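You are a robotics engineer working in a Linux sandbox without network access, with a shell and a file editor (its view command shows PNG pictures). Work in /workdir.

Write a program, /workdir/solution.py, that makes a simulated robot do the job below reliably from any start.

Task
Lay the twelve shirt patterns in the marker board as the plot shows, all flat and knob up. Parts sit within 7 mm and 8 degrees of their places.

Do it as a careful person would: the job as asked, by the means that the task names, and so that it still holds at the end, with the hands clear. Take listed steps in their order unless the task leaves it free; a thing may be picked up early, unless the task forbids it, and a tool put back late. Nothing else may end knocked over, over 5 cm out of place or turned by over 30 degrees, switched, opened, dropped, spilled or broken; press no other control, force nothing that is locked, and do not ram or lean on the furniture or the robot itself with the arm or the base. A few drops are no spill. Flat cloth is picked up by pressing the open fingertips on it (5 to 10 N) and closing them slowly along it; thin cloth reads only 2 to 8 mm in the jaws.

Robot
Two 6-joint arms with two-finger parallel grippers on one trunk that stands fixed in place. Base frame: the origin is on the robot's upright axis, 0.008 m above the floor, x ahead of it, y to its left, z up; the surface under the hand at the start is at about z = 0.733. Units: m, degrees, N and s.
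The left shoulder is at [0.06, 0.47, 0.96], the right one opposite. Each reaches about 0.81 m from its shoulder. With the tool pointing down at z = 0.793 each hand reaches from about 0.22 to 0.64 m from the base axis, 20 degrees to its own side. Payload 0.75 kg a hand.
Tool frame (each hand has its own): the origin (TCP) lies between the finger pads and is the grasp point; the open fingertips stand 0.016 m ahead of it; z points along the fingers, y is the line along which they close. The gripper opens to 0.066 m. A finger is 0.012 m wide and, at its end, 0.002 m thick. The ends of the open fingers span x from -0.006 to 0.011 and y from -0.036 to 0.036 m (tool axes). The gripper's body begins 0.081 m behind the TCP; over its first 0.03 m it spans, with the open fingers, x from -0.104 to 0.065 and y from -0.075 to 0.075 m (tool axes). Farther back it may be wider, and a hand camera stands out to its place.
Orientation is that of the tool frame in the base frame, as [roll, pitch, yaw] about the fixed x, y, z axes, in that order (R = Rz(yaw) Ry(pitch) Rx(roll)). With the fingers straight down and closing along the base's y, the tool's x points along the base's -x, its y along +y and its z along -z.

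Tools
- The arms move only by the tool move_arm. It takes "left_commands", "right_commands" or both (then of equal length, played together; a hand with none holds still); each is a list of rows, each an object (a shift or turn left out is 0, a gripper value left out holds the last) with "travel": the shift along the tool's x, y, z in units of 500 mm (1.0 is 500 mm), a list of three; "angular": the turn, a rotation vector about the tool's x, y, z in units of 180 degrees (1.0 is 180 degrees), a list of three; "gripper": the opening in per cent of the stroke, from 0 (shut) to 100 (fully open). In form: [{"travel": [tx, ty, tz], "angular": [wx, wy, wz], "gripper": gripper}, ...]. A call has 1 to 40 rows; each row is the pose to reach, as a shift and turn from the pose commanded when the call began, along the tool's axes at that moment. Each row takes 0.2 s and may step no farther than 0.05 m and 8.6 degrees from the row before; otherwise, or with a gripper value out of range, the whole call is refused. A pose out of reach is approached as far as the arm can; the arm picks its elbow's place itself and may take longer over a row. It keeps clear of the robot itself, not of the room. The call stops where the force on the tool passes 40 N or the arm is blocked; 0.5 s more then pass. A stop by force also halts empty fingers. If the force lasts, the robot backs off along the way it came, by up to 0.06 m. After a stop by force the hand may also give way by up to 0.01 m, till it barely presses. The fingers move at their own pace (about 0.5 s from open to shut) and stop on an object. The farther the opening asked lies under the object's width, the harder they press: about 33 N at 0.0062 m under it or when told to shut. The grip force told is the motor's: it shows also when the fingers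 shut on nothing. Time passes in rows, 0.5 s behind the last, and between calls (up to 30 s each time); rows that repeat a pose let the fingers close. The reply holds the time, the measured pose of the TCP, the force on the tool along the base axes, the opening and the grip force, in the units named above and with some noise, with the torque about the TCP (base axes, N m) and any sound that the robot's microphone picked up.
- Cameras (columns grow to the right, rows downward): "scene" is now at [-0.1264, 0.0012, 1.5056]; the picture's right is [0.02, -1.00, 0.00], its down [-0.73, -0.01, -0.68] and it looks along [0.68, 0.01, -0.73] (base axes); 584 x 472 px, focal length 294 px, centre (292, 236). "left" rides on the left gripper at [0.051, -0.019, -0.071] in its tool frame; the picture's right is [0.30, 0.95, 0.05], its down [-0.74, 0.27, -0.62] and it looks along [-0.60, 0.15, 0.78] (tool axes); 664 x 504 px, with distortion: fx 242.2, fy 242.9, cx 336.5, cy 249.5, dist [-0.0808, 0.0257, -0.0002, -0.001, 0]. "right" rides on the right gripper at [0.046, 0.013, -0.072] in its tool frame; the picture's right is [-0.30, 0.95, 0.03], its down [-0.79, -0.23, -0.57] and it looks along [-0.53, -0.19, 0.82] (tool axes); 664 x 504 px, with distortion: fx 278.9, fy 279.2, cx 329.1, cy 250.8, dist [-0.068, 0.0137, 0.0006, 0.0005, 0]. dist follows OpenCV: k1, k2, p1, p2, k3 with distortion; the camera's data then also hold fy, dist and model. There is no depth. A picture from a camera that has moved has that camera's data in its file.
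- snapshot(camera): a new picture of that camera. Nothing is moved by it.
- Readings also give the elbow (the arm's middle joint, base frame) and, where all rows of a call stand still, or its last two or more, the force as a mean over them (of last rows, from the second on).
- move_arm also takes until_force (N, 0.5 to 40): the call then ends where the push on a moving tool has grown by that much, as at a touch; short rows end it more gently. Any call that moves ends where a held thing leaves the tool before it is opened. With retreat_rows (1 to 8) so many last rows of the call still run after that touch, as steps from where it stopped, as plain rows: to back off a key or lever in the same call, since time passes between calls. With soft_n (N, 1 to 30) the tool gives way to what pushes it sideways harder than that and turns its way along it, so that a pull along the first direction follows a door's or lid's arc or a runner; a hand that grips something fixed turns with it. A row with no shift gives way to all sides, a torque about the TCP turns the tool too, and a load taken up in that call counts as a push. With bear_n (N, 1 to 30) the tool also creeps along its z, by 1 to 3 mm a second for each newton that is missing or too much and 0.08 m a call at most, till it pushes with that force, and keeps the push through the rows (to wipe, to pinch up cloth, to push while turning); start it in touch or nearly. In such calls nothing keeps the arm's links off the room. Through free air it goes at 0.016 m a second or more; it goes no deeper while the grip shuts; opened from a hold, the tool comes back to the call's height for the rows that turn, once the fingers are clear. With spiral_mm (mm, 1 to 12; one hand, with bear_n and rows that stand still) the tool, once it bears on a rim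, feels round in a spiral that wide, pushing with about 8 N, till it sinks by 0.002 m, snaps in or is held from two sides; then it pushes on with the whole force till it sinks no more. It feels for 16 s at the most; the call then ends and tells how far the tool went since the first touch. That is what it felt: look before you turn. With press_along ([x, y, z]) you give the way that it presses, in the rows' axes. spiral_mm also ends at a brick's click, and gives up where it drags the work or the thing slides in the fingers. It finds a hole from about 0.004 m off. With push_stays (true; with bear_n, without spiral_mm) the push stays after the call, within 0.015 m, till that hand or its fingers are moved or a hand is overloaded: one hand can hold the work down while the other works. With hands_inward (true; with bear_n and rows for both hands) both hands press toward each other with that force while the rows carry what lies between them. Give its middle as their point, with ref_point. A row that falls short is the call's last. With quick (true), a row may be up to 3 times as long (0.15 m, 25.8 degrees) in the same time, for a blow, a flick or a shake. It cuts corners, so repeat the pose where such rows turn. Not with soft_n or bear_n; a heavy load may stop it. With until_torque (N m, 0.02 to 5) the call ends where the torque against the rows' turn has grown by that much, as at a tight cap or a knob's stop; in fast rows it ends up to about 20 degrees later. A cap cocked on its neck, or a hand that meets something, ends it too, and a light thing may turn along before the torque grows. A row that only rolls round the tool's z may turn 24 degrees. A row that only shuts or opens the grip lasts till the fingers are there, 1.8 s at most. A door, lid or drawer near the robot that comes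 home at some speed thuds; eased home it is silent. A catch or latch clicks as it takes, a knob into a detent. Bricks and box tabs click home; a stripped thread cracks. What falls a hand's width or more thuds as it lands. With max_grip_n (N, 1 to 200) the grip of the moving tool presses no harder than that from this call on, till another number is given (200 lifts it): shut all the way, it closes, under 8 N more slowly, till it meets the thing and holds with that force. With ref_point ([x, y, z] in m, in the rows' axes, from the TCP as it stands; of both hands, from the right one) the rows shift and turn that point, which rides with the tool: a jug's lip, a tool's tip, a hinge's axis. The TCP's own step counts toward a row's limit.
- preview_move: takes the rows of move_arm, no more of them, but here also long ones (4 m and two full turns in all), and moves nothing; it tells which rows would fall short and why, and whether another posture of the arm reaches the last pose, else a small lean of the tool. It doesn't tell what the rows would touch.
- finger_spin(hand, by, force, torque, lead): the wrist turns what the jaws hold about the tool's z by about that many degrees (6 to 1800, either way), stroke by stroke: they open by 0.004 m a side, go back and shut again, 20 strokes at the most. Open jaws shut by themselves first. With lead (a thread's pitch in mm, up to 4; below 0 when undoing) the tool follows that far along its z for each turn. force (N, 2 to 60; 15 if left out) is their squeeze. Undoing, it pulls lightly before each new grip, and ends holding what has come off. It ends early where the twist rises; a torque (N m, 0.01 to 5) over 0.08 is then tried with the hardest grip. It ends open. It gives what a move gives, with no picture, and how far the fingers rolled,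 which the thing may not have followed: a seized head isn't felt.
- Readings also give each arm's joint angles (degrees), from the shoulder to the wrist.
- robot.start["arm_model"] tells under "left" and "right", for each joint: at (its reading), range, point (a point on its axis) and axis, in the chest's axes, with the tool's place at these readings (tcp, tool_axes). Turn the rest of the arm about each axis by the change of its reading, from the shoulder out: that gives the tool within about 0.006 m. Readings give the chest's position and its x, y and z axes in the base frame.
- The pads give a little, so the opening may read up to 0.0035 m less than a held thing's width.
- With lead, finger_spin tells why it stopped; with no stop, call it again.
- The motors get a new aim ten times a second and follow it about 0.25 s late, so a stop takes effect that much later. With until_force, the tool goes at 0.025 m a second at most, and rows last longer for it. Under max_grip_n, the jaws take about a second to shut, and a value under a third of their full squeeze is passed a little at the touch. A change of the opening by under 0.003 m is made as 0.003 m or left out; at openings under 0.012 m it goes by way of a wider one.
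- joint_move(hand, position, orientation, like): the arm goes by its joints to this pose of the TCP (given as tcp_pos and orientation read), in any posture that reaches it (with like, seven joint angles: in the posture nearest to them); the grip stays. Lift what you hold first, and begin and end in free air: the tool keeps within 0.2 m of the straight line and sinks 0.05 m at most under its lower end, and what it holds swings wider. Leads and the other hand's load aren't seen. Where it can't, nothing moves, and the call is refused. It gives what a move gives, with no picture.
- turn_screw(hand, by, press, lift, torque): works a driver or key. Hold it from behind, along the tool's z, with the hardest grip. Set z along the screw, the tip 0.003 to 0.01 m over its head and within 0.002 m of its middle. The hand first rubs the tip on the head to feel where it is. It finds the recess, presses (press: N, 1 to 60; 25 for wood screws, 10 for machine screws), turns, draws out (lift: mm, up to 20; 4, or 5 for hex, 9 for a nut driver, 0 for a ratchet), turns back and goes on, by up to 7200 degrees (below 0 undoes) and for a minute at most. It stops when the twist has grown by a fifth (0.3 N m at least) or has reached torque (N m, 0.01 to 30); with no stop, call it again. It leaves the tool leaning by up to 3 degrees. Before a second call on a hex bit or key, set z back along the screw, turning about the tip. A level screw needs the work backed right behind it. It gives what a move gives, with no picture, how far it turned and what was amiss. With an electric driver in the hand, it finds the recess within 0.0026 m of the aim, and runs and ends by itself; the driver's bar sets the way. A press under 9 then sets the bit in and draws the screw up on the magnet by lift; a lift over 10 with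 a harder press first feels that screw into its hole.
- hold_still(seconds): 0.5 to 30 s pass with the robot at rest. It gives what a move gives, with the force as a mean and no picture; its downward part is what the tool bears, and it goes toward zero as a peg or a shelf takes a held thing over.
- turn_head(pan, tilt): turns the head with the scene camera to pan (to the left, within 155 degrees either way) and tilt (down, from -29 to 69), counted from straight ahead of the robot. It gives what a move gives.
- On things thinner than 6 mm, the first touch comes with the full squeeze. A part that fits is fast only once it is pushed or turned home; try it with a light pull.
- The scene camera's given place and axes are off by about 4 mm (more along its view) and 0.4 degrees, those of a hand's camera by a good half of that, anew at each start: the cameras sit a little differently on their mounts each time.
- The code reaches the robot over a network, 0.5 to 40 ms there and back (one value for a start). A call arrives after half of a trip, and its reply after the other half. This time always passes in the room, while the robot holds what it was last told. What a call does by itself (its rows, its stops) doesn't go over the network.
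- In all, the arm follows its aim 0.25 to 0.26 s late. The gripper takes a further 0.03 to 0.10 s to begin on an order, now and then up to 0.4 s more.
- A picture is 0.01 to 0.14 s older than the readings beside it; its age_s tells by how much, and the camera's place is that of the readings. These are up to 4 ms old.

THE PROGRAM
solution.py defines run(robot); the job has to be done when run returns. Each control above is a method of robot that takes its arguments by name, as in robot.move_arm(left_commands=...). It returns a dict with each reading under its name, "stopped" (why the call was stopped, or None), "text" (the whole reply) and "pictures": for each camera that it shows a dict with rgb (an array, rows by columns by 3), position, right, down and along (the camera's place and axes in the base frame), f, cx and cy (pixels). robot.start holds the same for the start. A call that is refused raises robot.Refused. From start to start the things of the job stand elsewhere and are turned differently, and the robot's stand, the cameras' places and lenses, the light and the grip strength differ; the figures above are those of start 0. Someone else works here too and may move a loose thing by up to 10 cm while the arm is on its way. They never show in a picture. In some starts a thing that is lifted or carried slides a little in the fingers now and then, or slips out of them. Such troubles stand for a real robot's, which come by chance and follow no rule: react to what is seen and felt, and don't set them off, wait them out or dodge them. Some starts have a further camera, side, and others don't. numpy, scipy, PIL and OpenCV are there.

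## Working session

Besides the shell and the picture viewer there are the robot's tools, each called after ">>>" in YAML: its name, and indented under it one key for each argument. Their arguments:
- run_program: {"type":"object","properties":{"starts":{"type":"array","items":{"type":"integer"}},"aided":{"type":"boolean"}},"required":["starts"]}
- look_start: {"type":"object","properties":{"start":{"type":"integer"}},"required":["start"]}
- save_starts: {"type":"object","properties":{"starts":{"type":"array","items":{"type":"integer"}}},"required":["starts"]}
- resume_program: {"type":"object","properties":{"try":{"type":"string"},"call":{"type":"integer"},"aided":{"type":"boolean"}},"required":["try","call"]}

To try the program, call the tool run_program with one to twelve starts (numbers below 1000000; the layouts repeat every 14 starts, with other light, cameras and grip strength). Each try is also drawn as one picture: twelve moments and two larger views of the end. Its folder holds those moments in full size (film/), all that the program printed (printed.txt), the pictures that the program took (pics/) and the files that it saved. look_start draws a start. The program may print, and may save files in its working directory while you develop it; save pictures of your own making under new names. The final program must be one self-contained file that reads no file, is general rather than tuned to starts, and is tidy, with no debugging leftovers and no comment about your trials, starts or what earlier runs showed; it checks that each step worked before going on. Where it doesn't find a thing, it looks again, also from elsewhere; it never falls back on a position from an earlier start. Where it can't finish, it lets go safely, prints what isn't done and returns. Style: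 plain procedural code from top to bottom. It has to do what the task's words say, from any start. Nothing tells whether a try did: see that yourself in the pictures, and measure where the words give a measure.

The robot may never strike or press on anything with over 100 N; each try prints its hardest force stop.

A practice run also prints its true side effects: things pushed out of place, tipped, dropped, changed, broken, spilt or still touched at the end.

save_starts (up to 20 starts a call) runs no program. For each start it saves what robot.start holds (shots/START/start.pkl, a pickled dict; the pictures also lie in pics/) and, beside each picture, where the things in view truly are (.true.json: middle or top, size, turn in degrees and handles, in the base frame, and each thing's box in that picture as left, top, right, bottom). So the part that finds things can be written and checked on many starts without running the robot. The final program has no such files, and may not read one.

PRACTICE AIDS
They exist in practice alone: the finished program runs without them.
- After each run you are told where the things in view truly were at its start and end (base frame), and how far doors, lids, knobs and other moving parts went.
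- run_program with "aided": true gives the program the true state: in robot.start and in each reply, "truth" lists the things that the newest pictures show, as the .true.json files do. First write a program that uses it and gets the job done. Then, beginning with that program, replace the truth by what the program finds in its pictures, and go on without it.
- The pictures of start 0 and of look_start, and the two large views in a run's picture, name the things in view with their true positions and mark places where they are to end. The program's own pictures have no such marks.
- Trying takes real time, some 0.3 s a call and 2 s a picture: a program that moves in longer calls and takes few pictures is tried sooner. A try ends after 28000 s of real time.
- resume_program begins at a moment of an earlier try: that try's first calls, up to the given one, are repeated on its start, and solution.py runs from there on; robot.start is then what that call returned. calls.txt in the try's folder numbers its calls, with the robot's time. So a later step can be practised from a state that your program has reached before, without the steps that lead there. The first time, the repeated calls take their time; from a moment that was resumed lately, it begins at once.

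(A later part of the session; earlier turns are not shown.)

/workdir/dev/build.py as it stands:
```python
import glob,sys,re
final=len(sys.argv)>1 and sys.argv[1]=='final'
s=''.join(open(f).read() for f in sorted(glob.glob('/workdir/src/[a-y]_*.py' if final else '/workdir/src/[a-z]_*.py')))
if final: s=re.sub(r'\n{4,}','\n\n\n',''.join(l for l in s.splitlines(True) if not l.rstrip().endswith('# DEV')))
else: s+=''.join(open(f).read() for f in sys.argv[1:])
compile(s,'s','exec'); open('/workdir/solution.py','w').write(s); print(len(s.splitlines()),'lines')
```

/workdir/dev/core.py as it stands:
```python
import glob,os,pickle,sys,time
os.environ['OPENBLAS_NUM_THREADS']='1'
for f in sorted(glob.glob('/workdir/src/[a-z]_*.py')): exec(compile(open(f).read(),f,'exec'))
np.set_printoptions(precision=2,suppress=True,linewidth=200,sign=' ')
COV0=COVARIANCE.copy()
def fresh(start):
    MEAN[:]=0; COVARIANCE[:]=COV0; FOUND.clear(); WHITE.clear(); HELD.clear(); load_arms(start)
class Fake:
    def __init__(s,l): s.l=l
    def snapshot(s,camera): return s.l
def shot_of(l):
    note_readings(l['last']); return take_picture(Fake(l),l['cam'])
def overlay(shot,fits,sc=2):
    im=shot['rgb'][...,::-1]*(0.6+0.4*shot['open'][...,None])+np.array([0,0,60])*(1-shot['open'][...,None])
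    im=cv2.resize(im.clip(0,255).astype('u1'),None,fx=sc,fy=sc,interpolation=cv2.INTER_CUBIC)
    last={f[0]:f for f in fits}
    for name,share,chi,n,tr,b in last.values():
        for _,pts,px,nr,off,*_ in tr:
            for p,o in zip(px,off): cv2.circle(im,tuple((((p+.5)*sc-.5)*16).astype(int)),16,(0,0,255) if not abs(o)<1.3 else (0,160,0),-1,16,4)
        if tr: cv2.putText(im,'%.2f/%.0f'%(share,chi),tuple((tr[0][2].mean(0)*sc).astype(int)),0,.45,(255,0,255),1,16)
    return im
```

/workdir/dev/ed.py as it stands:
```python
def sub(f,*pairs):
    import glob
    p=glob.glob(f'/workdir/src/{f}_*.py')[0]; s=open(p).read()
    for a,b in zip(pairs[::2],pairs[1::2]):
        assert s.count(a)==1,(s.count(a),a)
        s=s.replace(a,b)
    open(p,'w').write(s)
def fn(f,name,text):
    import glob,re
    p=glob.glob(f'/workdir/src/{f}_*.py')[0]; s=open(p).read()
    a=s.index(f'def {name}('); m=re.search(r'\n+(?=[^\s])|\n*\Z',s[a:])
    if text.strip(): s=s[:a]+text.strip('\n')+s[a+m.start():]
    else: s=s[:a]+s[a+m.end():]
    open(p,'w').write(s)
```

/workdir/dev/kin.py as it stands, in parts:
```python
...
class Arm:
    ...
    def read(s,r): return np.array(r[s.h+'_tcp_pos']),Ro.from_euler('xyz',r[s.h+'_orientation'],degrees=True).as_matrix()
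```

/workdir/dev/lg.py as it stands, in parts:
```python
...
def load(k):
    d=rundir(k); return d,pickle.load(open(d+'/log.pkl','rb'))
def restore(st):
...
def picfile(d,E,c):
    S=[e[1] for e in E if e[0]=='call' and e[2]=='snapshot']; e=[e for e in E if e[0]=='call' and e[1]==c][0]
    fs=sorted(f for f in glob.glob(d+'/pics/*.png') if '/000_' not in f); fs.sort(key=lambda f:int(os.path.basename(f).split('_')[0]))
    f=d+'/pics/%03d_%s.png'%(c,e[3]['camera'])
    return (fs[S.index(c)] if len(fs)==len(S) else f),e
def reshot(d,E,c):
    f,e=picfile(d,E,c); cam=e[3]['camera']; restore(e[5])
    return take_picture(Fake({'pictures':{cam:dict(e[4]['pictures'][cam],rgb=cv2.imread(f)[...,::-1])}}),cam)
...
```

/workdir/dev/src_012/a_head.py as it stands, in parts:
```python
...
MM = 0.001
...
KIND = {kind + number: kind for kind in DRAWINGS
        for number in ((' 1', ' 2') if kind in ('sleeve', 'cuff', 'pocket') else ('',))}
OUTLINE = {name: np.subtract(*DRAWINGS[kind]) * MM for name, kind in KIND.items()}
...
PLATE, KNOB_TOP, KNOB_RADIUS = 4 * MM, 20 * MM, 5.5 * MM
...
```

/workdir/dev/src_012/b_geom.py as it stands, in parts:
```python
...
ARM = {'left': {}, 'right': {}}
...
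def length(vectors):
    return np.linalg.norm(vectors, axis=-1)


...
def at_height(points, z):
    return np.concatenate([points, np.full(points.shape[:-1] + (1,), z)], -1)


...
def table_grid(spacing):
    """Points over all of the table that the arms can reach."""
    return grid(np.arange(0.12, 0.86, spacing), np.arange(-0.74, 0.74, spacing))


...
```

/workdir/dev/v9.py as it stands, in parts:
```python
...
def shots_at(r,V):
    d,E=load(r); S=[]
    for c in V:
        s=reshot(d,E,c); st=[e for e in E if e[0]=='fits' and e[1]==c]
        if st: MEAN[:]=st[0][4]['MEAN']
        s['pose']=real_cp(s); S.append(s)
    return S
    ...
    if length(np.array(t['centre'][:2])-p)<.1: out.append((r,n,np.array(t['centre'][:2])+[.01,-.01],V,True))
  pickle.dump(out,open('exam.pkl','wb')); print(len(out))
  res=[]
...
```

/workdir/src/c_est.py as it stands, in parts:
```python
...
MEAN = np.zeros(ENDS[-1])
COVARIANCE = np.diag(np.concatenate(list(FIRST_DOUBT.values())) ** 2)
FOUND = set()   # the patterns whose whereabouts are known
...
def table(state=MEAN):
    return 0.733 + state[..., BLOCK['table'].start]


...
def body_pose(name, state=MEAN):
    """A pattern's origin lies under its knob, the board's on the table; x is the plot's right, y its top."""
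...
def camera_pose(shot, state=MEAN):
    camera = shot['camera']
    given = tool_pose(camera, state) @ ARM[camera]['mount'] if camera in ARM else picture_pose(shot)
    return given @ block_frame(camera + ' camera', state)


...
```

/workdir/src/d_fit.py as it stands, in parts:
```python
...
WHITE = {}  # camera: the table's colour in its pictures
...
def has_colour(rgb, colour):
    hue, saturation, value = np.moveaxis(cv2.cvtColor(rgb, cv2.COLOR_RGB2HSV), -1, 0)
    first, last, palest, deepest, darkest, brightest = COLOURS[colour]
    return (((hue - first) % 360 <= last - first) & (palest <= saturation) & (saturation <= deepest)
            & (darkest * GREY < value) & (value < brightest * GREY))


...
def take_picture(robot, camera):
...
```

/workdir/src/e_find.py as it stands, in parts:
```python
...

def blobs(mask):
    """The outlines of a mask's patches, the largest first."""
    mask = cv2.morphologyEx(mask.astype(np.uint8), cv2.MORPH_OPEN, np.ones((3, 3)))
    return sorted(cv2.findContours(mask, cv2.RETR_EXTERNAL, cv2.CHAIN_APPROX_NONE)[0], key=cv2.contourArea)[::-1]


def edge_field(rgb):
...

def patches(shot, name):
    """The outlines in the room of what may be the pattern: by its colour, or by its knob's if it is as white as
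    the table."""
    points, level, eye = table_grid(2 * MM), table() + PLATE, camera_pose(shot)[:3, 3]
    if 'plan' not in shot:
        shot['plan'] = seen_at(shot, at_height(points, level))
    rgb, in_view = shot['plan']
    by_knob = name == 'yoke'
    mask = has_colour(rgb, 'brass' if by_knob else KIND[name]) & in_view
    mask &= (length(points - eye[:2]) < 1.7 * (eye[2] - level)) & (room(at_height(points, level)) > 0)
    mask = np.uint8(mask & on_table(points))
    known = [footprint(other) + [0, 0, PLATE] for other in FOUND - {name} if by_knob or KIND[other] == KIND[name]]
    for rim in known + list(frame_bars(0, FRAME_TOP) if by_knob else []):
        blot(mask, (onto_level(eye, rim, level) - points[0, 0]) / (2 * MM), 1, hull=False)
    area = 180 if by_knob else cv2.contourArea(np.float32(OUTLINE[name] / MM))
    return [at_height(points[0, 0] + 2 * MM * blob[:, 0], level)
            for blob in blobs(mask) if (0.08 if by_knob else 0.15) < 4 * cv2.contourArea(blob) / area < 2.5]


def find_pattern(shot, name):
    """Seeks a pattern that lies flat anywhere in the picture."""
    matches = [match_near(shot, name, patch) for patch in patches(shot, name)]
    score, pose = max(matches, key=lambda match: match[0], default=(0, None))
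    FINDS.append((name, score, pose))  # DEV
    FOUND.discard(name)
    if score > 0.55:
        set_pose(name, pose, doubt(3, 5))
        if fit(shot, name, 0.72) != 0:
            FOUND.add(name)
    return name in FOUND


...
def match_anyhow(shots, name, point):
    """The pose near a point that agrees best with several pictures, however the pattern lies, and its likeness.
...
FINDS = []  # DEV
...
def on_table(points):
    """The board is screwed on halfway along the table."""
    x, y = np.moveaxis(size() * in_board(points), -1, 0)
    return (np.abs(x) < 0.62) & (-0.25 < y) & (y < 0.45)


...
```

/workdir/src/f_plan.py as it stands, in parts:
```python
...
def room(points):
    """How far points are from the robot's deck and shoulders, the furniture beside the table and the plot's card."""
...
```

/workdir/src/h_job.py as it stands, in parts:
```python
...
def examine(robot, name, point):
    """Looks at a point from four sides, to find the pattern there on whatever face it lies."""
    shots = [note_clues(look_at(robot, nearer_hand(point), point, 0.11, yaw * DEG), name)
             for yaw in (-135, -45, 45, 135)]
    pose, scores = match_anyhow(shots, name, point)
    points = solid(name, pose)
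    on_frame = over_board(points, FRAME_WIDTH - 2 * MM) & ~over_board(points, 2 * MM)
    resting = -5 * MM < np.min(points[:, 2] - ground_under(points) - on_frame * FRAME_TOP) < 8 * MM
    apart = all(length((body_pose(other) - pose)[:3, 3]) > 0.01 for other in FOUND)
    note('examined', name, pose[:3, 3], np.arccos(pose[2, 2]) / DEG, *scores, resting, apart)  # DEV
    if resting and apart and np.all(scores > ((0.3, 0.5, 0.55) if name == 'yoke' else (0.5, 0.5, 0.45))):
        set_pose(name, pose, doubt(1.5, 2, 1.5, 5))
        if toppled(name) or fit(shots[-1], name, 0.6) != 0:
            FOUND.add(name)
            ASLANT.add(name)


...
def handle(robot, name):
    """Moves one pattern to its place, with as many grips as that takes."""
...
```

>>> run_program:
  starts: [8,9,12,13]
  aided: true

```text
start 8: the program ran to its end; ended at 3063 s after 1168 calls; force stops 0; side effects: none; picture: runs/015_start8/film.png
truly, at the start (base frame, m): back pattern middle [0.67, 0.438, 0.747], turned 107.0 degrees; front pattern middle [0.401, 0.224, 0.747], turned -145.0 degrees; front pattern middle [0.369, -0.357, 0.747], turned -108.0 degrees; sleeve pattern middle [0.557, -0.27, 0.747], turned -56.0 degrees; sleeve pattern middle [0.25, -0.285, 0.747], turned 67.0 degrees; yoke pattern middle [0.263, 0.303, 0.747], turned 162.0 degrees; collar pattern middle [0.554, -0.39, 0.747], turned 142.0 degrees; collar stand pattern middle [0.404, -0.467, 0.747], turned -20.0 degrees; cuff pattern middle [0.502, 0.416, 0.747], turned -37.0 degrees; cuff pattern middle [0.39, 0.313, 0.747], turned -78.0 degrees; pocket pattern middle [0.574, 0.21, 0.747], turned -89.0 degrees; pocket pattern middle [0.32, 0.472, 0.747], turned -75.0 degrees; marker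 plot middle [0.753, 0.022, 0.874], turned -94.0 degrees
truly, at the end (base frame, m): back pattern middle [0.367, 0.065, 0.757], turned -93.0 degrees; front pattern middle [0.458, 0.059, 0.757], turned -93.0 degrees; front pattern middle [0.52, 0.058, 0.757], turned 87.0 degrees; sleeve pattern middle [0.345, -0.068, 0.757], turned -93.0 degrees; sleeve pattern middle [0.422, -0.069, 0.757], turned 87.0 degrees; yoke pattern middle [0.476, -0.063, 0.757], turned -92.0 degrees; collar pattern middle [0.527, -0.388, 0.744], turned 135.0 degrees; collar stand pattern middle [0.515, -0.061, 0.757], turned -93.0 degrees; cuff pattern middle [0.535, -0.042, 0.757], turned -93.0 degrees; cuff pattern middle [0.53, -0.092, 0.757], turned -93.0 degrees; pocket pattern middle [0.47, -0.12, 0.757], turned -93.0 degrees; pocket pattern middle [0.5, -0.119, 0.757], turned -93.0 degrees
Not done: collar not in place.
calls 1168 cpu 170 267 FAILED pocket 2 F F F

start 9: the program ran to its end; ended at 2686 s after 1140 calls; force stops 0; side effects: none; picture: runs/015_start9/film.png
truly, at the start (base frame, m): back pattern middle [0.715, 0.326, 0.743], turned 6.0 degrees; front pattern middle [0.29, -0.264, 0.743], turned 99.0 degrees; front pattern middle [0.312, -0.508, 0.743], turned 60.0 degrees; sleeve pattern middle [0.417, 0.219, 0.743], turned 60.0 degrees; sleeve pattern middle [0.42, -0.269, 0.743], turned 83.0 degrees; yoke pattern middle [0.271, 0.032, 0.743], turned 80.0 degrees; collar pattern middle [0.517, -0.422, 0.743], turned 24.0 degrees; collar stand pattern middle [0.496, -0.497, 0.743], turned -2.0 degrees; cuff pattern middle [0.623, 0.091, 0.743], turned 80.0 degrees; cuff pattern middle [0.312, 0.137, 0.743], turned -70.0 degrees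; pocket pattern middle [0.366, 0.47, 0.743], turned -100.0 degrees; pocket pattern middle [0.322, 0.242, 0.743], turned 76.0 degrees
truly, at the end (base frame, m): back pattern middle [0.394, 0.021, 0.752], turned -92.0 degrees; front pattern middle [0.484, 0.018, 0.752], turned -92.0 degrees; front pattern middle [0.546, 0.015, 0.752], turned 88.0 degrees; sleeve pattern middle [0.453, -0.111, 0.752], turned 88.0 degrees; sleeve pattern middle [0.376, -0.111, 0.752], turned -92.0 degrees; yoke pattern middle [0.508, -0.097, 0.752], turned -92.0 degrees; collar pattern middle [0.53, -0.1, 0.752], turned -92.0 degrees; collar stand pattern middle [0.547, -0.102, 0.752], turned -92.0 degrees; cuff pattern middle [0.564, -0.081, 0.752], turned -92.0 degrees; cuff pattern middle [0.562, -0.131, 0.752], turned -92.0 degrees; pocket pattern middle [0.532, -0.161, 0.752], turned -92.0 degrees; pocket pattern middle [0.499, -0.157, 0.752], turned -92.0 degrees
All twelve patterns lie flat in their places.
calls 1140 cpu 178

start 12: the program ran to its end; ended at 1382 s after 703 calls; force stops 0; side effects: none; picture: runs/015_start12/film.png
truly, at the start (base frame, m): back pattern middle [0.311, -0.44, 0.741], turned 66.0 degrees; front pattern middle [0.342, 0.31, 0.741], turned -81.0 degrees; front pattern middle [0.269, -0.186, 0.741], turned 92.0 degrees; sleeve pattern middle [0.465, 0.339, 0.741], turned -85.0 degrees; sleeve pattern middle [0.464, -0.209, 0.741], turned -104.0 degrees; yoke pattern middle [0.574, -0.345, 0.741], turned -141.0 degrees; collar pattern middle [0.393, -0.298, 0.741], turned -154.0 degrees; collar stand pattern middle [0.232, 0.523, 0.741], turned 16.0 degrees; cuff pattern middle [0.695, 0.363, 0.741], turned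 -139.0 degrees; cuff pattern middle [0.429, 0.442, 0.741], turned 175.0 degrees; pocket pattern middle [0.229, 0.402, 0.741], turned 59.0 degrees; pocket pattern middle [0.463, 0.576, 0.741], turned 112.0 degrees
truly, at the end (base frame, m): back pattern middle [0.339, 0.104, 0.751], turned -89.0 degrees; front pattern middle [0.43, 0.107, 0.751], turned -89.0 degrees; front pattern middle [0.492, 0.107, 0.751], turned 91.0 degrees; sleeve pattern middle [0.327, -0.03, 0.751], turned -89.0 degrees; sleeve pattern middle [0.403, -0.026, 0.751], turned 91.0 degrees; yoke pattern middle [0.458, -0.011, 0.751], turned -88.0 degrees; collar pattern middle [0.483, -0.011, 0.751], turned -89.0 degrees; collar stand pattern middle [0.499, -0.01, 0.751], turned -89.0 degrees; cuff pattern middle [0.516, -0.042, 0.751], turned 91.0 degrees; cuff pattern middle [0.515, 0.009, 0.751], turned -89.0 degrees; pocket pattern middle [0.454, -0.072, 0.751], turned -89.0 degrees; pocket pattern middle [0.489, -0.069, 0.751], turned -93.0 degrees
All twelve patterns lie flat in their places.
calls 703 cpu 98 75 FAILED cuff 2 F F F

start 13: the program ran to its end; ended at 1591 s after 778 calls; force stops 0; side effects: none; picture: runs/015_start13/film.png
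truly, at the start (base frame, m): back pattern middle [0.558, 0.294, 0.746], turned -142.0 degrees; front pattern middle [0.242, -0.185, 0.746], turned -94.0 degrees; front pattern middle [0.416, 0.307, 0.746], turned 76.0 degrees; sleeve pattern middle [0.539, -0.272, 0.746], turned 94.0 degrees; sleeve pattern middle [0.412, -0.208, 0.746], turned -71.0 degrees; yoke pattern middle [0.471, -0.451, 0.746], turned -84.0 degrees; collar pattern middle [0.387, -0.395, 0.746], turned 28.0 degrees; collar stand pattern middle [0.243, 0.242, 0.746], turned -75.0 degrees; cuff pattern middle [0.386, 0.495, 0.746], turned 70.0 degrees; cuff pattern middle [0.312, 0.378, 0.746], turned 134.0 degrees; pocket pattern middle [0.496, 0.516, 0.746], turned 44.0 degrees; pocket pattern middle [0.347, 0.426, 0.746], turned 66.0 degrees
truly, at the end (base frame, m): back pattern middle [0.349, 0.12, 0.757], turned -94.0 degrees; front pattern middle [0.446, 0.117, 0.757], turned -94.0 degrees; front pattern middle [0.51, 0.11, 0.757], turned 86.0 degrees; sleeve pattern middle [0.326, -0.019, 0.757], turned -93.0 degrees; sleeve pattern middle [0.407, -0.022, 0.757], turned 86.0 degrees; yoke pattern middle [0.466, -0.013, 0.757], turned -94.0 degrees; collar pattern middle [0.489, -0.013, 0.757], turned -93.0 degrees; collar stand pattern middle [0.506, -0.013, 0.757], turned -93.0 degrees; cuff pattern middle [0.526, 0.006, 0.757], turned 86.0 degrees; cuff pattern middle [0.523, -0.047, 0.757], turned 86.0 degrees; pocket pattern middle [0.491, -0.077, 0.757], turned -94.0 degrees; pocket pattern middle [0.455, -0.075, 0.757], turned -94.0 degrees; overlock thread cone middle [0.411, -0.786, 0.791], turned -94.0 degrees; cone dish middle [0.317, -0.781, 0.745], turned -94.0 degrees
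All twelve patterns lie flat in their places.
calls 778 cpu 109
```

```bash
cd /workdir/dev; for s in 8 9 12 13; do echo == $s; python3 lg.py 015_start$s 0 1900 0 | grep -E "missing|examined|FAILED|righting|inspected|pinched|dropped" | sed 's/True/T/g; s/False/F/g; s/examined/ex/' | cut -c1-130; done
```

```text
== 8
32 missing pocket 2
62 dropped cuff 2 [0.40 0.32] F
153 dropped pocket 1 [0.33 0.48] F
164 ex pocket 1 [0.25 0.47 0.75] 116.99 1.00 0.58 0.79 T T
164 righting pocket 1 left tilt 116.99 pinch 0.01 lean -42.00 cost 3.15 end 33.99 0.15 [0.50 0.33]
168 pinched 24.80
187 ex pocket 1 [0.50 0.33 0.74] 1.66 0.99 0.97 0.79 T T
267 FAILED pocket 2 F F F
279 ex pocket 2 [0.33 -0.07 0.75] 0.85 1.00 0.98 0.97 T T
319 dropped cuff 1 [0.42 0.14] T
329 ex cuff 1 [0.42 0.15 0.75] 2.45 0.91 0.91 0.81 T T
368 dropped collar stand [0.41 -0.13] T
378 ex collar stand [0.40 -0.14 0.75] 15.62 0.91 1.00 0.86 T T
417 dropped collar [0.57 -0.38] F
428 ex collar [0.54 -0.40 0.76] 157.98 1.00 0.08 0.88 T T
439 ex collar [0.54 -0.40 0.76] 158.10 1.00 0.08 0.87 T T
517 dropped yoke [0.26 0.29] F
529 ex yoke [0.25 0.28 0.74] 5.27 0.92 1.00 0.85 T T
576 dropped right front [0.41 -0.13] T
586 ex right front [0.41 -0.13 0.75] 6.18 0.92 1.00 0.85 T T
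668 dropped sleeve 1 [0.43 -0.14] T
678 ex sleeve 1 [0.44 -0.17 0.75] 16.29 0.99 0.85 0.83 T T
753 dropped back [0.34 0.15] T
764 ex back [0.34 0.15 0.75] 0.20 0.91 1.00 0.85 T T
794 inspected
807 ex cuff 2 [0.41 0.32 0.75] 103.34 0.93 0.79 0.82 T T
807 righting cuff 2 left tilt 103.34 knob 0.08 lean 41.00 cost 0.77 end 20.91 0.15 [0.45 0.34]
813 pinched 10.20
832 ex cuff 2 [0.44 0.33 0.74] 6.47 0.90 0.96 0.87 T T
890 ex collar [0.54 -0.40 0.76] 158.28 1.00 0.08 0.87 T T
901 ex collar [0.54 -0.40 0.76] 156.21 1.00 0.08 0.86 T T
969 inspected
980 ex collar [0.54 -0.40 0.76] 157.39 1.00 0.08 0.87 T T
991 ex collar [0.54 -0.40 0.76] 157.45 1.00 0.08 0.87 T T
1032 ex collar [0.54 -0.39 0.76] 157.27 0.89 0.08 0.77 T T
1067 inspected
1078 ex collar [0.54 -0.40 0.76] 151.55 1.00 0.10 0.87 T T
1089 ex collar [0.54 -0.40 0.76] 156.82 1.00 0.08 0.87 T T
1131 ex collar [0.54 -0.40 0.76] 159.84 0.91 0.08 0.75 T T
1166 inspected
== 9
32 missing collar stand cuff 2 cuff 1
71 dropped cuff 1 [0.30 0.13] F
83 ex cuff 1 [0.29 0.12 0.74] 103.72 0.98 0.85 0.83 T T
83 righting cuff 1 left tilt 103.72 knob 0.02 lean 30.00 cost 1.58 end 31.74 0.18 [0.47 0.29]
88 pinched 10.00
107 ex cuff 1 [0.47 0.30 0.73] 3.01 0.92 0.98 0.92 T T
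182 dropped pocket 2 [0.38 0.45] F
193 ex pocket 2 [0.33 0.50 0.75] 116.27 1.00 0.49 0.85 T T
207 ex pocket 2 [0.33 0.50 0.75] 115.31 1.00 0.34 0.87 T T
233 ex pocket 2 [0.33 0.50 0.75] 116.34 1.00 0.50 0.84 T T
233 righting pocket 2 left tilt 116.34 pinch 0.01 lean 41.00 cost 2.97 end 33.34 0.16 [0.40 0.07]
237 pinched 24.70
257 ex pocket 2 [0.39 0.06 0.75] 0.53 0.98 0.98 0.96 T T
310 dropped pocket 1 [0.31 0.23] F
321 ex pocket 1 [0.35 0.19 0.75] 117.06 1.00 0.46 0.87 T T
333 ex pocket 1 [0.35 0.19 0.75] 117.60 1.00 0.50 0.86 T T
343 ex pocket 1 [0.46 -0.03 0.75] 62.93 0.00 0.00 0.07 T T
366 ex pocket 1 [0.52 0.08 0.74] 81.50 0.00 0.97 0.53 F T
377 ex pocket 1 [0.56 -0.02 0.76] 38.20 0.10 0.20 0.50 T T
386 ex pocket 1 [0.43 -0.04 0.74] 90.90 0.31 0.00 0.03 F T
395 ex pocket 1 [0.40 -0.19 0.75] 96.20 0.00 1.00 0.46 T T
404 ex pocket 1 [0.58 -0.09 0.75] 117.87 0.00 0.50 0.71 F T
413 ex pocket 1 [0.41 -0.19 0.75] 91.72 0.00 1.00 0.50 T T
422 ex pocket 1 [0.44 -0.19 0.73] 91.94 0.00 0.70 0.59 F T
450 ex pocket 1 [0.35 0.19 0.75] 117.21 1.00 0.37 0.87 T T
480 ex pocket 1 [0.43 -0.04 0.74] 73.82 0.15 0.00 0.03 F T
509 ex pocket 1 [0.40 -0.19 0.75] 98.73 0.00 1.00 0.46 T T
518 ex pocket 1 [0.41 -0.17 0.74] 92.19 0.00 0.97 0.50 F T
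588 dropped collar stand [0.51 -0.49] F
599 ex collar stand [0.51 -0.49 0.74] 101.63 0.99 0.88 0.76 T T
599 righting collar stand right tilt 101.63 knob 0.04 lean 41.00 cost 0.29 end 18.76 0.23 [0.52 -0.34]
605 pinched 9.80
624 ex collar stand [0.52 -0.33 0.73] 3.20 0.88 0.91 0.68 T T
669 dropped collar [0.50 -0.44] F
683 ex collar [0.50 -0.43 0.74] 102.80 1.00 0.90 0.83 T T
683 righting collar right tilt 102.80 knob 0.03 lean 41.00 cost 0.22 end 19.88 0.17 [0.52 -0.34]
689 pinched 10.00
708 ex collar [0.52 -0.33 0.73] 3.93 0.89 0.95 0.83 T T
755 dropped yoke [0.28 0.04] F
766 ex yoke [0.29 0.09 0.73] 3.90 0.81 1.00 0.77 T T
816 dropped sleeve 1 [0.37 0.10] T
827 ex sleeve 1 [0.37 0.12 0.75] 14.36 0.98 0.85 0.86 T T
872 dropped right front [0.35 -0.18] T
883 ex right front [0.35 -0.18 0.75] 1.43 0.94 0.79 0.87 T T
997 dropped back [0.38 0.10] T
1008 ex back [0.38 0.10 0.75] 1.20 0.88 1.00 0.84 T T
1039 inspected
1049 ex pocket 1 [0.32 0.25 0.75] 117.96 1.00 0.54 0.83 T T
1049 righting pocket 1 left tilt 117.96 pinch 0.00 lean 41.00 cost 3.35 end 34.96 0.57 [0.47 0.32]
1054 pinched 24.80
1074 ex pocket 1 [0.47 0.33 0.74] 1.76 0.98 0.97 0.87 T T
1138 inspected
== 12
32 missing collar stand yoke pocket 1 cuff 2 pocket 2
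75 FAILED cuff 2 F F F
86 ex cuff 2 [0.66 0.42 0.73] 2.32 0.93 0.96 0.89 T T
138 dropped pocket 2 [0.44 0.58] F
150 ex pocket 2 [0.46 0.60 0.74] 2.79 0.97 0.97 0.79 T T
199 dropped pocket 1 [0.36 0.19] T
210 ex pocket 1 [0.36 0.19 0.75] 4.41 0.91 0.90 0.87 T T
253 dropped cuff 1 [0.43 0.45] F
264 ex cuff 1 [0.43 0.45 0.73] 3.65 0.91 0.94 0.89 T T
360 dropped collar [0.40 -0.28] F
371 ex collar [0.40 -0.29 0.74] 102.09 1.00 0.89 0.83 T T
371 righting collar right tilt 102.09 knob 0.00 lean 41.00 cost 0.21 end 19.09 0.21 [0.37 -0.31]
375 pinched 10.20
394 ex collar [0.37 -0.30 0.73] 3.84 0.89 0.97 0.84 T T
439 dropped yoke [0.57 -0.35] F
450 ex yoke [0.58 -0.36 0.73] 5.72 0.92 1.00 0.82 T T
526 dropped right front [0.34 -0.10] T
537 ex right front [0.34 -0.10 0.75] 0.72 0.97 1.00 0.92 T T
579 dropped sleeve 1 [0.43 0.18] T
589 ex sleeve 1 [0.43 0.18 0.75] 1.42 0.99 0.85 0.87 T T
662 dropped back [0.39 -0.10] T
672 ex back [0.40 -0.11 0.75] 13.74 0.89 1.00 0.86 T T
701 inspected
== 13
32 missing yoke
69 dropped cuff 2 [0.32 0.39] F
83 ex cuff 2 [0.32 0.39 0.75] 104.15 0.98 0.78 0.88 T T
83 righting cuff 2 left tilt 104.15 knob 0.05 lean 22.00 cost 4.19 end 40.27 0.37 [0.40 0.16]
89 pinched 10.60
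109 ex cuff 2 [0.38 0.09 0.75] 7.81 0.69 0.55 0.57 T T
159 dropped pocket 2 [0.46 0.20] T
169 ex pocket 2 [0.46 0.20 0.75] 0.66 0.97 0.95 0.87 T T
234 dropped pocket 1 [0.35 0.41] F
245 ex pocket 1 [0.34 0.38 0.74] 1.08 0.98 0.95 0.88 T T
290 dropped cuff 1 [0.40 0.49] F
301 ex cuff 1 [0.35 0.49 0.75] 103.76 0.98 0.78 0.89 T T
301 righting cuff 1 left tilt 103.76 knob 0.00 lean -36.00 cost 0.81 end 26.76 0.11 [0.40 0.15]
305 pinched 10.60
325 ex cuff 1 [0.39 0.15 0.75] 5.55 0.93 0.89 0.84 T T
370 dropped collar stand [0.37 0.18] T
381 ex collar stand [0.36 0.18 0.75] 10.59 0.83 0.92 0.73 T T
426 dropped collar [0.37 -0.42] F
437 ex collar [0.37 -0.40 0.75] 102.88 1.00 0.91 0.85 T T
437 righting collar right tilt 102.88 knob 0.04 lean 41.00 cost 0.26 end 20.02 0.16 [0.32 -0.29]
444 pinched 10.60
463 ex collar [0.32 -0.30 0.74] 3.66 0.93 0.94 0.89 T T
505 dropped yoke [0.47 -0.44] F
516 ex yoke [0.47 -0.42 0.74] 6.21 0.43 1.00 0.67 T T
585 dropped right front [0.38 0.21] T
595 ex right front [0.38 0.21 0.75] 1.63 0.90 0.81 0.84 T T
637 dropped sleeve 1 [0.34 -0.09] T
648 ex sleeve 1 [0.34 -0.09 0.75] 1.54 0.98 0.85 0.87 T T
720 dropped back [0.45 0.20] T
730 ex back [0.45 0.20 0.74] 15.68 0.70 1.00 0.28 F T
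741 ex back [0.45 0.20 0.75] 10.49 0.81 1.00 0.76 T T
776 inspected
```

```bash
cd /workdir/dev; python3 lg.py 015_start8 55 100 1 | cut -c1-170; python3 lg.py 015_start8 show 65 67
```

```text
55 settled 0 0.63 True
56 pregrip cuff 2 err [-3.02 1.00 0.77] 0.4 tilt 0/0.0 z [0.738, 0.757]
56  fits left:100/1 cuf2:97/2
57 grip 10.00
59 held cuff 2 err [-4.35 0.40 0.57] 0.5 tilt 1/0.6 z [0.788, 0.807] slid [0.01 -0.05 0.29] [0.56 0.78 75.17]
59 route 0.02
59  fits boad:92/0 cuf2:92/1 left:95/0 yoke:94/1
62 dropped cuff 2 [0.40 0.32] False
63 route 0.08
65 route 0.07
65  fits back:99/0 left:86/1 left:98/3 cuf1:99/4 poc1:100/1 poc2:98/8
67 route 0.10
67  fits boad:100/0 back:100/1 left:100/1 yoke:100/0 cuf1:84/3 cuf1:100/4 poc1:91/3
69 route 0.08
69  fits boad:92/1 left:100/2 rigt:90/4 sle1:99/3 sle2:98/7 yoke:100/1 colr:90/3 cold:98/13 cuf1:98/2 poc2:96/4
71 route 0.13
71  fits cuf1:97/4 poc1:97/1
74 route 0.14
74  fits boad:99/0 left:91/0 cuf1:94/0 poc2:100/7
76 route 0.07
76  fits back:100/2 cuf1:94/2 poc2:100/2
77 route 0.07
79 route 0.13
79  fits boad:94/0 sle2:100/2 yoke:88/0 yoke:88/0
82 route 0.11
82  fits boad:96/1 sle1:100/1 sle2:95/1 colr:79/0 colr:98/3 cold:100/2
85 route 0.23
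85  fits boad:93/1 left:74/1 left:75/1 rigt:100/1 sle1:96/5 sle2:100/3 yoke:80/4 yoke:87/8 cold:96/2
88 route 0.19
88  fits rigt:97/1 sle1:100/4 colr:100/3 cold:99/1
89 route 0.09
91 route 0.07
91  fits back:100/0 left:98/1 poc1:100/0 poc2:92/0
93 route 0.10
93  fits left:100/0 cuf1:96/0 poc1:95/2
95 route 0.09
95  fits boad:92/0 left:100/2 rigt:64/1 rigt:73/3 sle1:98/7 sle2:93/0 colr:100/6 poc2:98/1
97 route 0.14
97  fits cuf1:98/1 poc1:100/0
100 route 0.13
100  fits boad:95/0 poc2:100/0
```

View /workdir/dev/a.png

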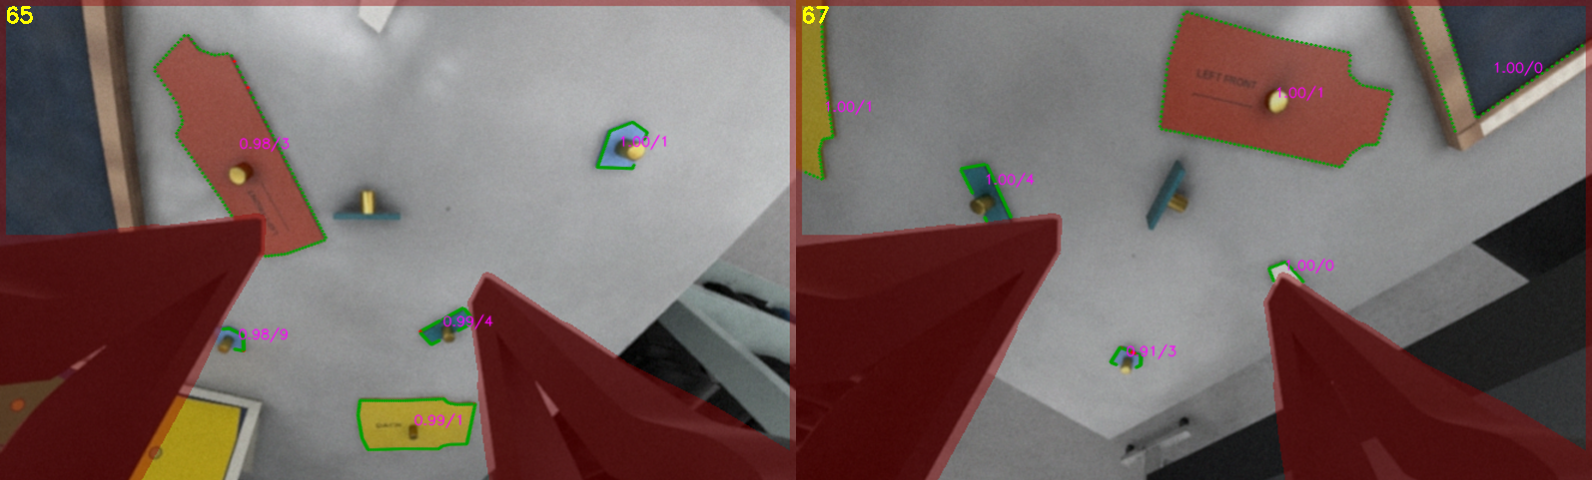

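```bash
cd /workdir/dev; cat > v10.py <<'EOF'
from lg import *
d,E=load('015_start8')
for c in 65,67,796,798:
    c=max(e[1] for e in E if e[0]=='call' and e[2]=='snapshot' and e[1]<=c+(c>100))
    s=reshot(d,E,c); print(c,s['camera'],[p.mean(0) for p in patches(s,'cuff 2')], 'cuff 2' in FOUND, WHITE)
    for x,y in ((290,180),(320,180),(305,170),(315,148)): print(cv2.cvtColor(s['rgb'][y:y+1,x:x+1],cv2.COLOR_RGB2HSV).ravel()/[1,1,150],end=' ')
    print()
print([ (e[1],e[5]['ASLANT']) for e in E if e[0]=='call' and e[5] and 60<e[1]<70])
EOF
python3 v10.py
```

```text
65 left [] False {'scene': array([ 161.85,  162.41,  157.8 ], dtype=float32), 'right': array([ 152.33,  151.36,  152.59], dtype=float32), 'left': array([ 169.17,  171.39,  155.66], dtype=float32)}
[ 189.24    0.39    0.75] [ 191.31    0.44    0.7 ] [ 48.21   0.4    1.49] [ 143.13    0.02    0.91] 
67 left [] False {'scene': array([ 161.85,  162.41,  157.8 ], dtype=float32), 'right': array([ 152.33,  151.36,  152.59], dtype=float32), 'left': array([ 169.17,  171.39,  155.66], dtype=float32)}
[ 183.56    0.02    0.84] [ 171.66    0.04    0.84] [ 192.7     0.43    0.58] [ 192.71    0.37    0.46] 
796 left [] False {'scene': array([ 161.85,  162.41,  157.8 ], dtype=float32), 'right': array([ 152.33,  151.36,  152.59], dtype=float32), 'left': array([ 169.17,  171.39,  155.66], dtype=float32)}
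[ 190.58    0.37    0.67] [ 188.14    0.42    0.67] [ 46.32   0.56   0.86] [ 167.4     0.02    0.85] 
798 left [array([ 0.4 ,  0.32,  0.74])] False {'scene': array([ 161.85,  162.41,  157.8 ], dtype=float32), 'right': array([ 152.33,  151.36,  152.59], dtype=float32), 'left': array([ 169.17,  171.39,  155.66], dtype=float32)}
[ 221.61    0.02    0.96] [ 200.45    0.03    0.93] [ 192.48    0.39    0.58] [ 190.06    0.35    0.53] 
[(65, {'cuff 2'}), (67, {'cuff 2'}), (69, {'cuff 2'})]
```

```bash
cd /workdir/dev; cat > v10.py <<'EOF'
from lg import *
d,E=load('015_start8')
for c in 65,67:
    shot=reshot(d,E,c); name='cuff 2'; patches(shot,name)
    points, level, eye = table_grid(2 * MM), table() + PLATE, camera_pose(shot)[:3, 3]
    rgb,iv=shot['plan']; near=length(points-[.41,.32])<.04
    m=has_colour(rgb,'cuff'); print((m&near).sum(),(m&near&iv).sum(),(near&(room(at_height(points, level)) > 0)).sum(),(near&on_table(points)).sum(),[cv2.contourArea(b) for b in blobs(m&near&iv)], body_pose('cuff 1')[:3,3],eye)
EOF
python3 v10.py
```

```text
45 45 1251 1251 [] [ 0.5   0.42  0.74] [ 0.32  0.31  0.97]
77 77 1251 1251 [27.0, 13.0] [ 0.5   0.42  0.74] [ 0.44  0.26  0.97]
```

```bash
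cd /workdir/dev; grep -l "find_pattern" *.py; cat v3.py; ls ../shots
```

```text
rp.py
u5.py
from lg import *
ims=[];side=[]
for r in ['011_start1','012_start4','012_start5','012_start11']:
    d,E=load(r); c=[e[1] for e in E if e[0]=='call' and e[2]=='snapshot'][-1]
    shot=reshot(d,E,c); B=body_pose('board'); print(r,B[:3,3],yaw_of(B)/DEG,size())
    for t in [e for e in E if e[0]=='call'][-1][4]['truth']:
        if 'pattern' not in t['name']: print('   ',t['name'],in_board(np.array(t['centre']))*size(),t['size'])
    g=grid(np.arange(-1.0,1.0,.0025),np.arange(.7,-.3,-.0025))
    im=seen_at(shot,apply(B,at_height(g,0)))[0][...,::-1].clip(0,255).astype('u1').copy()
    for x in(-.7,-.6,.6,.7): cv2.line(im,(int((x+1)/.0025),0),(int((x+1)/.0025),400),(0,0,255))
    for y in(-.2,0,.2,.4): cv2.line(im,(0,int((.7-y)/.0025)),(800,int((.7-y)/.0025)),(0,0,255))
    g=np.roll(at_height(grid(np.arange(-.3,.7,.0025),np.arange(.6,-.4,-.0025)),-.7),1,-1)
    s=seen_at(shot,apply(B,g))[0][...,::-1].clip(0,255).astype('u1').copy()
    cv2.line(s,(120,0),(120,400),(0,0,255));cv2.line(s,(0,240),(400,240),(0,0,255))
    ims.append(np.hstack([im[:400],s[:400]]))
cv2.imwrite('a.png',np.vstack(ims))
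0
1
10
11
12
13
2
3
4
5
6
7
8
9
```

```bash
cd /workdir/dev; cp -r ../src src_015; python3 - <<'EOF'
from ed import *
fn('e','blobs','''
def blobs(mask):
    """The outlines of a mask's patches, the largest first."""
    mask = cv2.morphologyEx(mask.astype(np.uint8), cv2.MORPH_OPEN, np.ones((3, 3)))
    return sorted(cv2.findContours(mask, cv2.RETR_EXTERNAL, cv2.CHAIN_APPROX_NONE)[0], key=cv2.contourArea)[::-1]
''')
sub('e','''    area = 180 if by_knob else cv2.contourArea(np.float32(OUTLINE[name] / MM))
    return [at_height(points[0, 0] + 2 * MM * blob[:, 0], level)
            for blob in blobs(mask) if (0.08 if by_knob else 0.15) < 4 * cv2.contourArea(blob) / area < 2.5]''',
'''    mask = cv2.dilate(cv2.medianBlur(mask, 3), np.ones((2, 2)))  # keeps a plate that is seen edge on
    area = 240 if by_knob else cv2.contourArea(np.float32(OUTLINE[name] / MM))
    return [at_height(points[0, 0] + 2 * MM * blob[:, 0], level)
            for blob in blobs(mask) if 0.12 < 4 * cv2.contourArea(blob) / area < 2.6]''')
sub('h','''    pose, scores = match_anyhow(shots, name, point)
''','''    pose, (colour, brass, outline) = match_anyhow(shots, name, point)
    least_colour, least_shape = (0.3, 0.73) if name == 'yoke' else (0.5, 0.6)
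''','DEG, *scores, resting','DEG, colour, brass, outline, resting',
"np.all(scores > ((0.3, 0.5, 0.55) if name == 'yoke' else (0.5, 0.5, 0.45))):","colour > least_colour and outline + 0.2 * brass > least_shape:")
EOF
cat > v11.py <<'EOF'
from v9 import *
src=open('src_015/e_find.py').read(); a=src.index('def patches'); exec(src[a:src.index('def find_pattern')].replace('def patches','def old_patches'),vars(core))
out=pickle.load(open('exam.pkl','rb')); R=[]
for r,n,p,V,ok in out:
    if not ok: continue
    S=shots_at(r,V); FOUND.discard(n); row=[]
    for f in core.old_patches,core.patches:
        P=[[length(q.mean(0)[:2]-p)<.05 for q in f(s,n)] for s in S]; row+=[sum(any(x) for x in P),sum(len(x)-sum(x) for x in P)]
    R.append(row)
    if min(row[0],row[2])<4: print(r,n,row)
print(np.mean(R,0))
EOF
python3 v11.py
```

```text
013_start10 yoke [3, np.int64(11), 4, np.int64(3)]
013_start12 collar [3, np.int64(0), 4, np.int64(0)]
013_start13 pocket 2 [3, np.int64(0), 3, np.int64(0)]
013_start13 collar [3, np.int64(0), 4, np.int64(0)]
013_start4 collar stand [3, np.int64(0), 4, np.int64(0)]
013_start4 collar [1, np.int64(0), 4, np.int64(0)]
013_start8 cuff 1 [1, np.int64(0), 2, np.int64(0)]
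013_start8 collar stand [3, np.int64(0), 4, np.int64(0)]
013_start9 pocket 2 [3, np.int64(2), 3, np.int64(6)]
[ 3.81  1.71  3.94  2.22]
```

```bash
cd /workdir/dev; cat > v12.py <<'EOF'
from lg import *
import core
tot=np.zeros(3,int)
for r in sys.argv[1:]:
    d,E=load(r); SN={e[1]:e for e in E if e[0]=='call' and e[2]=='snapshot'}
    sc=[c for c,e in SN.items() if e[3]['camera']=='scene'][0]
    m=[e for e in E if e[0]=='note' and e[2][0]=='missing'][0]
    s=reshot(d,E,sc); st=[e for e in E if e[0]=='fits' and e[1]==m[1]][0][4]; restore(SN[m[1]][5]); FOUND.clear()
    for n in KIND: find_pattern(s,n)
    print(r,'missing before',sorted(m[2][1:]),'now',sorted(set(KIND)-FOUND))
    for e in E:
        if e[0]=='fits' and e[1]>m[1] and e[1] in SN:
            for n,score,pose in e[3]:
                if score>.55:
                    s=reshot(d,E,e[1]); MEAN[:]=e[4]['MEAN']; was=n in e[4]['FOUND']; FOUND.discard(n); now=find_pattern(s,n); tot+=[1,was,now]
                    if was!=now: print('   ',e[1],n,was,now,'%.2f %.2f'%(score,FINDS[-1][1]))
print(tot)
EOF
timeout 570 python3 v12.py 014_start{4,8,9,10,12,13} 012_start{5,6,7,11}
```

```text
014_start4 missing before ['yoke'] now ['yoke']
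014_start8 missing before ['pocket 2'] now ['pocket 2']
014_start9 missing before ['collar stand', 'cuff 2', 'yoke'] now ['collar stand', 'yoke']
014_start10 missing before ['collar'] now ['collar']
014_start12 missing before ['collar stand', 'cuff 2', 'pocket 1', 'pocket 2', 'yoke'] now ['collar stand', 'pocket 1', 'pocket 2', 'yoke']
014_start13 missing before ['pocket 2', 'yoke'] now ['cuff 2', 'pocket 2', 'yoke']
012_start5 missing before ['cuff 1', 'cuff 2', 'pocket 1', 'pocket 2'] now ['collar stand', 'pocket 2']
012_start6 missing before ['cuff 2', 'pocket 1', 'pocket 2'] now ['pocket 1', 'pocket 2']
    34 pocket 1 False True 0.71 0.71
    34 pocket 2 False True 0.71 0.71
012_start7 missing before ['collar', 'collar stand', 'cuff 1', 'cuff 2', 'pocket 1', 'pocket 2'] now ['collar stand', 'pocket 1', 'pocket 2']
012_start11 missing before ['collar', 'collar stand', 'cuff 1', 'cuff 2', 'pocket 1', 'pocket 2', 'yoke'] now ['collar', 'collar stand', 'pocket 2', 'yoke']
    384 collar False True 0.57 0.88
    756 sleeve 2 False True 0.89 0.89
[ 196  192  196]
```

```bash
cd /workdir/dev; cat > res.py <<'EOF'
from lg import *
import base64,zlib
d,E=load(sys.argv[1]); e=[e for e in E if e[0]=='call' and e[5] and e[1]>=int(sys.argv[2])][0]; print('call',e[1])
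open('x_resume.py','w').write('''

import base64, zlib
def real_run(robot):
    st = pickle.loads(zlib.decompress(base64.b64decode(%r)))
    MEAN[:] = st['MEAN']; COVARIANCE[:] = st['COV']
    for k in ('FOUND', 'ASLANT', 'HELD', 'WHITE', 'PLACES', 'CARD'): globals()[k].update(st[k])
    for h in ARM: ARM[h].update(st['ARM'][h]); take_picture(robot, h)
    for name in %r: handle(robot, name)
'''%(base64.b64encode(zlib.compress(pickle.dumps(e[5]))),sys.argv[3:]))
os.system('python3 build.py x_resume.py')
EOF
python3 res.py 015_start8 418 collar; sed -n 415,422p ../runs/015_start8/calls.txt | cut -c1-100
```

```text
1579 lines
call 420
415 1016.4 s move_arm
416 1017.5 s move_arm
417 1019.1 s move_arm
418 1020.3 s move_arm
419 1026.1 s move_arm
420 1026.1 s snapshot
421 1033.2 s move_arm
422 1033.2 s snapshot
```

>>> resume_program:
  try: "015_start8"
  call: 420
  aided: true

```text
start 8: the program ran to its end; ended at 1224 s after 90 calls; force stops 0; side effects: none; picture: runs/016_start8/film.png
truly, at the start (base frame, m): back pattern middle [0.67, 0.438, 0.747], turned 107.0 degrees; front pattern middle [0.401, 0.224, 0.747], turned -145.0 degrees; front pattern middle [0.369, -0.357, 0.747], turned -108.0 degrees; sleeve pattern middle [0.557, -0.27, 0.747], turned -56.0 degrees; sleeve pattern middle [0.25, -0.285, 0.747], turned 67.0 degrees; yoke pattern middle [0.263, 0.303, 0.747], turned 162.0 degrees; collar pattern middle [0.554, -0.39, 0.747], turned 142.0 degrees; collar stand pattern middle [0.404, -0.467, 0.747], turned -20.0 degrees; cuff pattern middle [0.502, 0.416, 0.747], turned -37.0 degrees; cuff pattern middle [0.39, 0.313, 0.747], turned -78.0 degrees; pocket pattern middle [0.574, 0.21, 0.747], turned -89.0 degrees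; pocket pattern middle [0.32, 0.472, 0.747], turned -75.0 degrees; marker plot middle [0.753, 0.022, 0.874], turned -94.0 degrees
truly, at the end (base frame, m): back pattern middle [0.67, 0.438, 0.747], turned 107.0 degrees; front pattern middle [0.401, 0.224, 0.747], turned -145.0 degrees; front pattern middle [0.369, -0.357, 0.747], turned -108.0 degrees; sleeve pattern middle [0.557, -0.27, 0.747], turned -56.0 degrees; sleeve pattern middle [0.25, -0.285, 0.747], turned 67.0 degrees; yoke pattern middle [0.263, 0.303, 0.747], turned 162.0 degrees; collar pattern middle [0.5, -0.064, 0.757], turned -93.0 degrees; collar stand pattern middle [0.516, -0.061, 0.757], turned -93.0 degrees; cuff pattern middle [0.535, -0.042, 0.757], turned -93.0 degrees; cuff pattern middle [0.404, 0.316, 0.746], turned -75.0 degrees; pocket pattern middle [0.47, -0.12, 0.757], turned -93.0 degrees; pocket pattern middle [0.5, -0.119, 0.757], turned -94.0 degrees; marker plot middle [0.753, 0.022, 0.874], turned -94.0 degrees
calls 90 cpu 15
```

```bash
cd /workdir/dev; python3 lg.py 016_start8 0 100 0 | cut -c1-170; python3 lg.py 015_start12 145 200 0 | cut -c1-170
```

```text
12 examined collar [0.54 -0.40 0.76] 152.75 1.00 0.10 0.87 True True
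12 righting collar right tilt 152.75 pinch 0.35 lean 36.00 cost 10.73 end 84.23 0.01 [0.42 -0.04]
16 pinched 13.50
36 examined collar [0.44 -0.06 0.76] 102.11 1.00 0.96 0.87 True True
36 righting collar right tilt 102.11 knob 0.04 lean -42.00 cost 0.62 end 19.26 0.04 [0.40 -0.21]
41 pinched 10.10
61 examined collar [0.39 -0.21 0.74] 5.44 0.89 0.99 0.83 True True
61 plan collar right 12 120 0.27 0.44 None
68 pregrip collar err [0.75 1.66 1.22] 0.6 tilt 0/0.5 z [0.738, 0.757]
69 grip 10.30
73 pack 4.00 [-1.50 -2.40] [2.10 1.20] [0.00 0.00]
75 pack 4.00 [-1.50 -2.40] [2.10 1.20] [0.00 0.00]
78 pack 4.00 [-1.50 -2.40] [2.10 1.20] [0.00 0.00]
89 flat collar -0.24 -0.14 1.00 0.98
89 laid collar err [-0.92 3.34 0.29] 0.4 tilt 0/0.0 z [0.747, 0.767] off [2.49 2.50] 0.0
150 examined pocket 2 [0.46 0.60 0.74] 2.79 0.97 0.97 0.79 True True
150 plan pocket 2 left -36 240 0.88 1.44 None
158 pregrip pocket 2 err [-2.58 -1.74 1.91] 0.5 tilt 0/0.3 z [0.732, 0.751]
159 grip 10.30
163 pack 4.00 [-2.40 0.00] [0.90 2.10] [0.00 0.00]
166 pack 4.00 [-2.40 0.00] [0.90 2.10] [0.00 0.00]
168 pack 4.00 [-2.40 0.00] [0.90 2.10] [0.00 0.00]
176 settled 2 3.12 False
182 flat pocket 2 0.44 0.73 2.00 1.00
182 laid pocket 2 err [-3.16 0.25 0.34] -0.1 tilt 0/0.0 z [0.741, 0.761] off [-2.21 3.92] -4.4
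194 pregrip pocket 1 err [-2.84 -1.50 0.57] 0.4 tilt 0/0.0 z [0.732, 0.751]
195 grip 10.40
199 dropped pocket 1 [0.36 0.19] True
```

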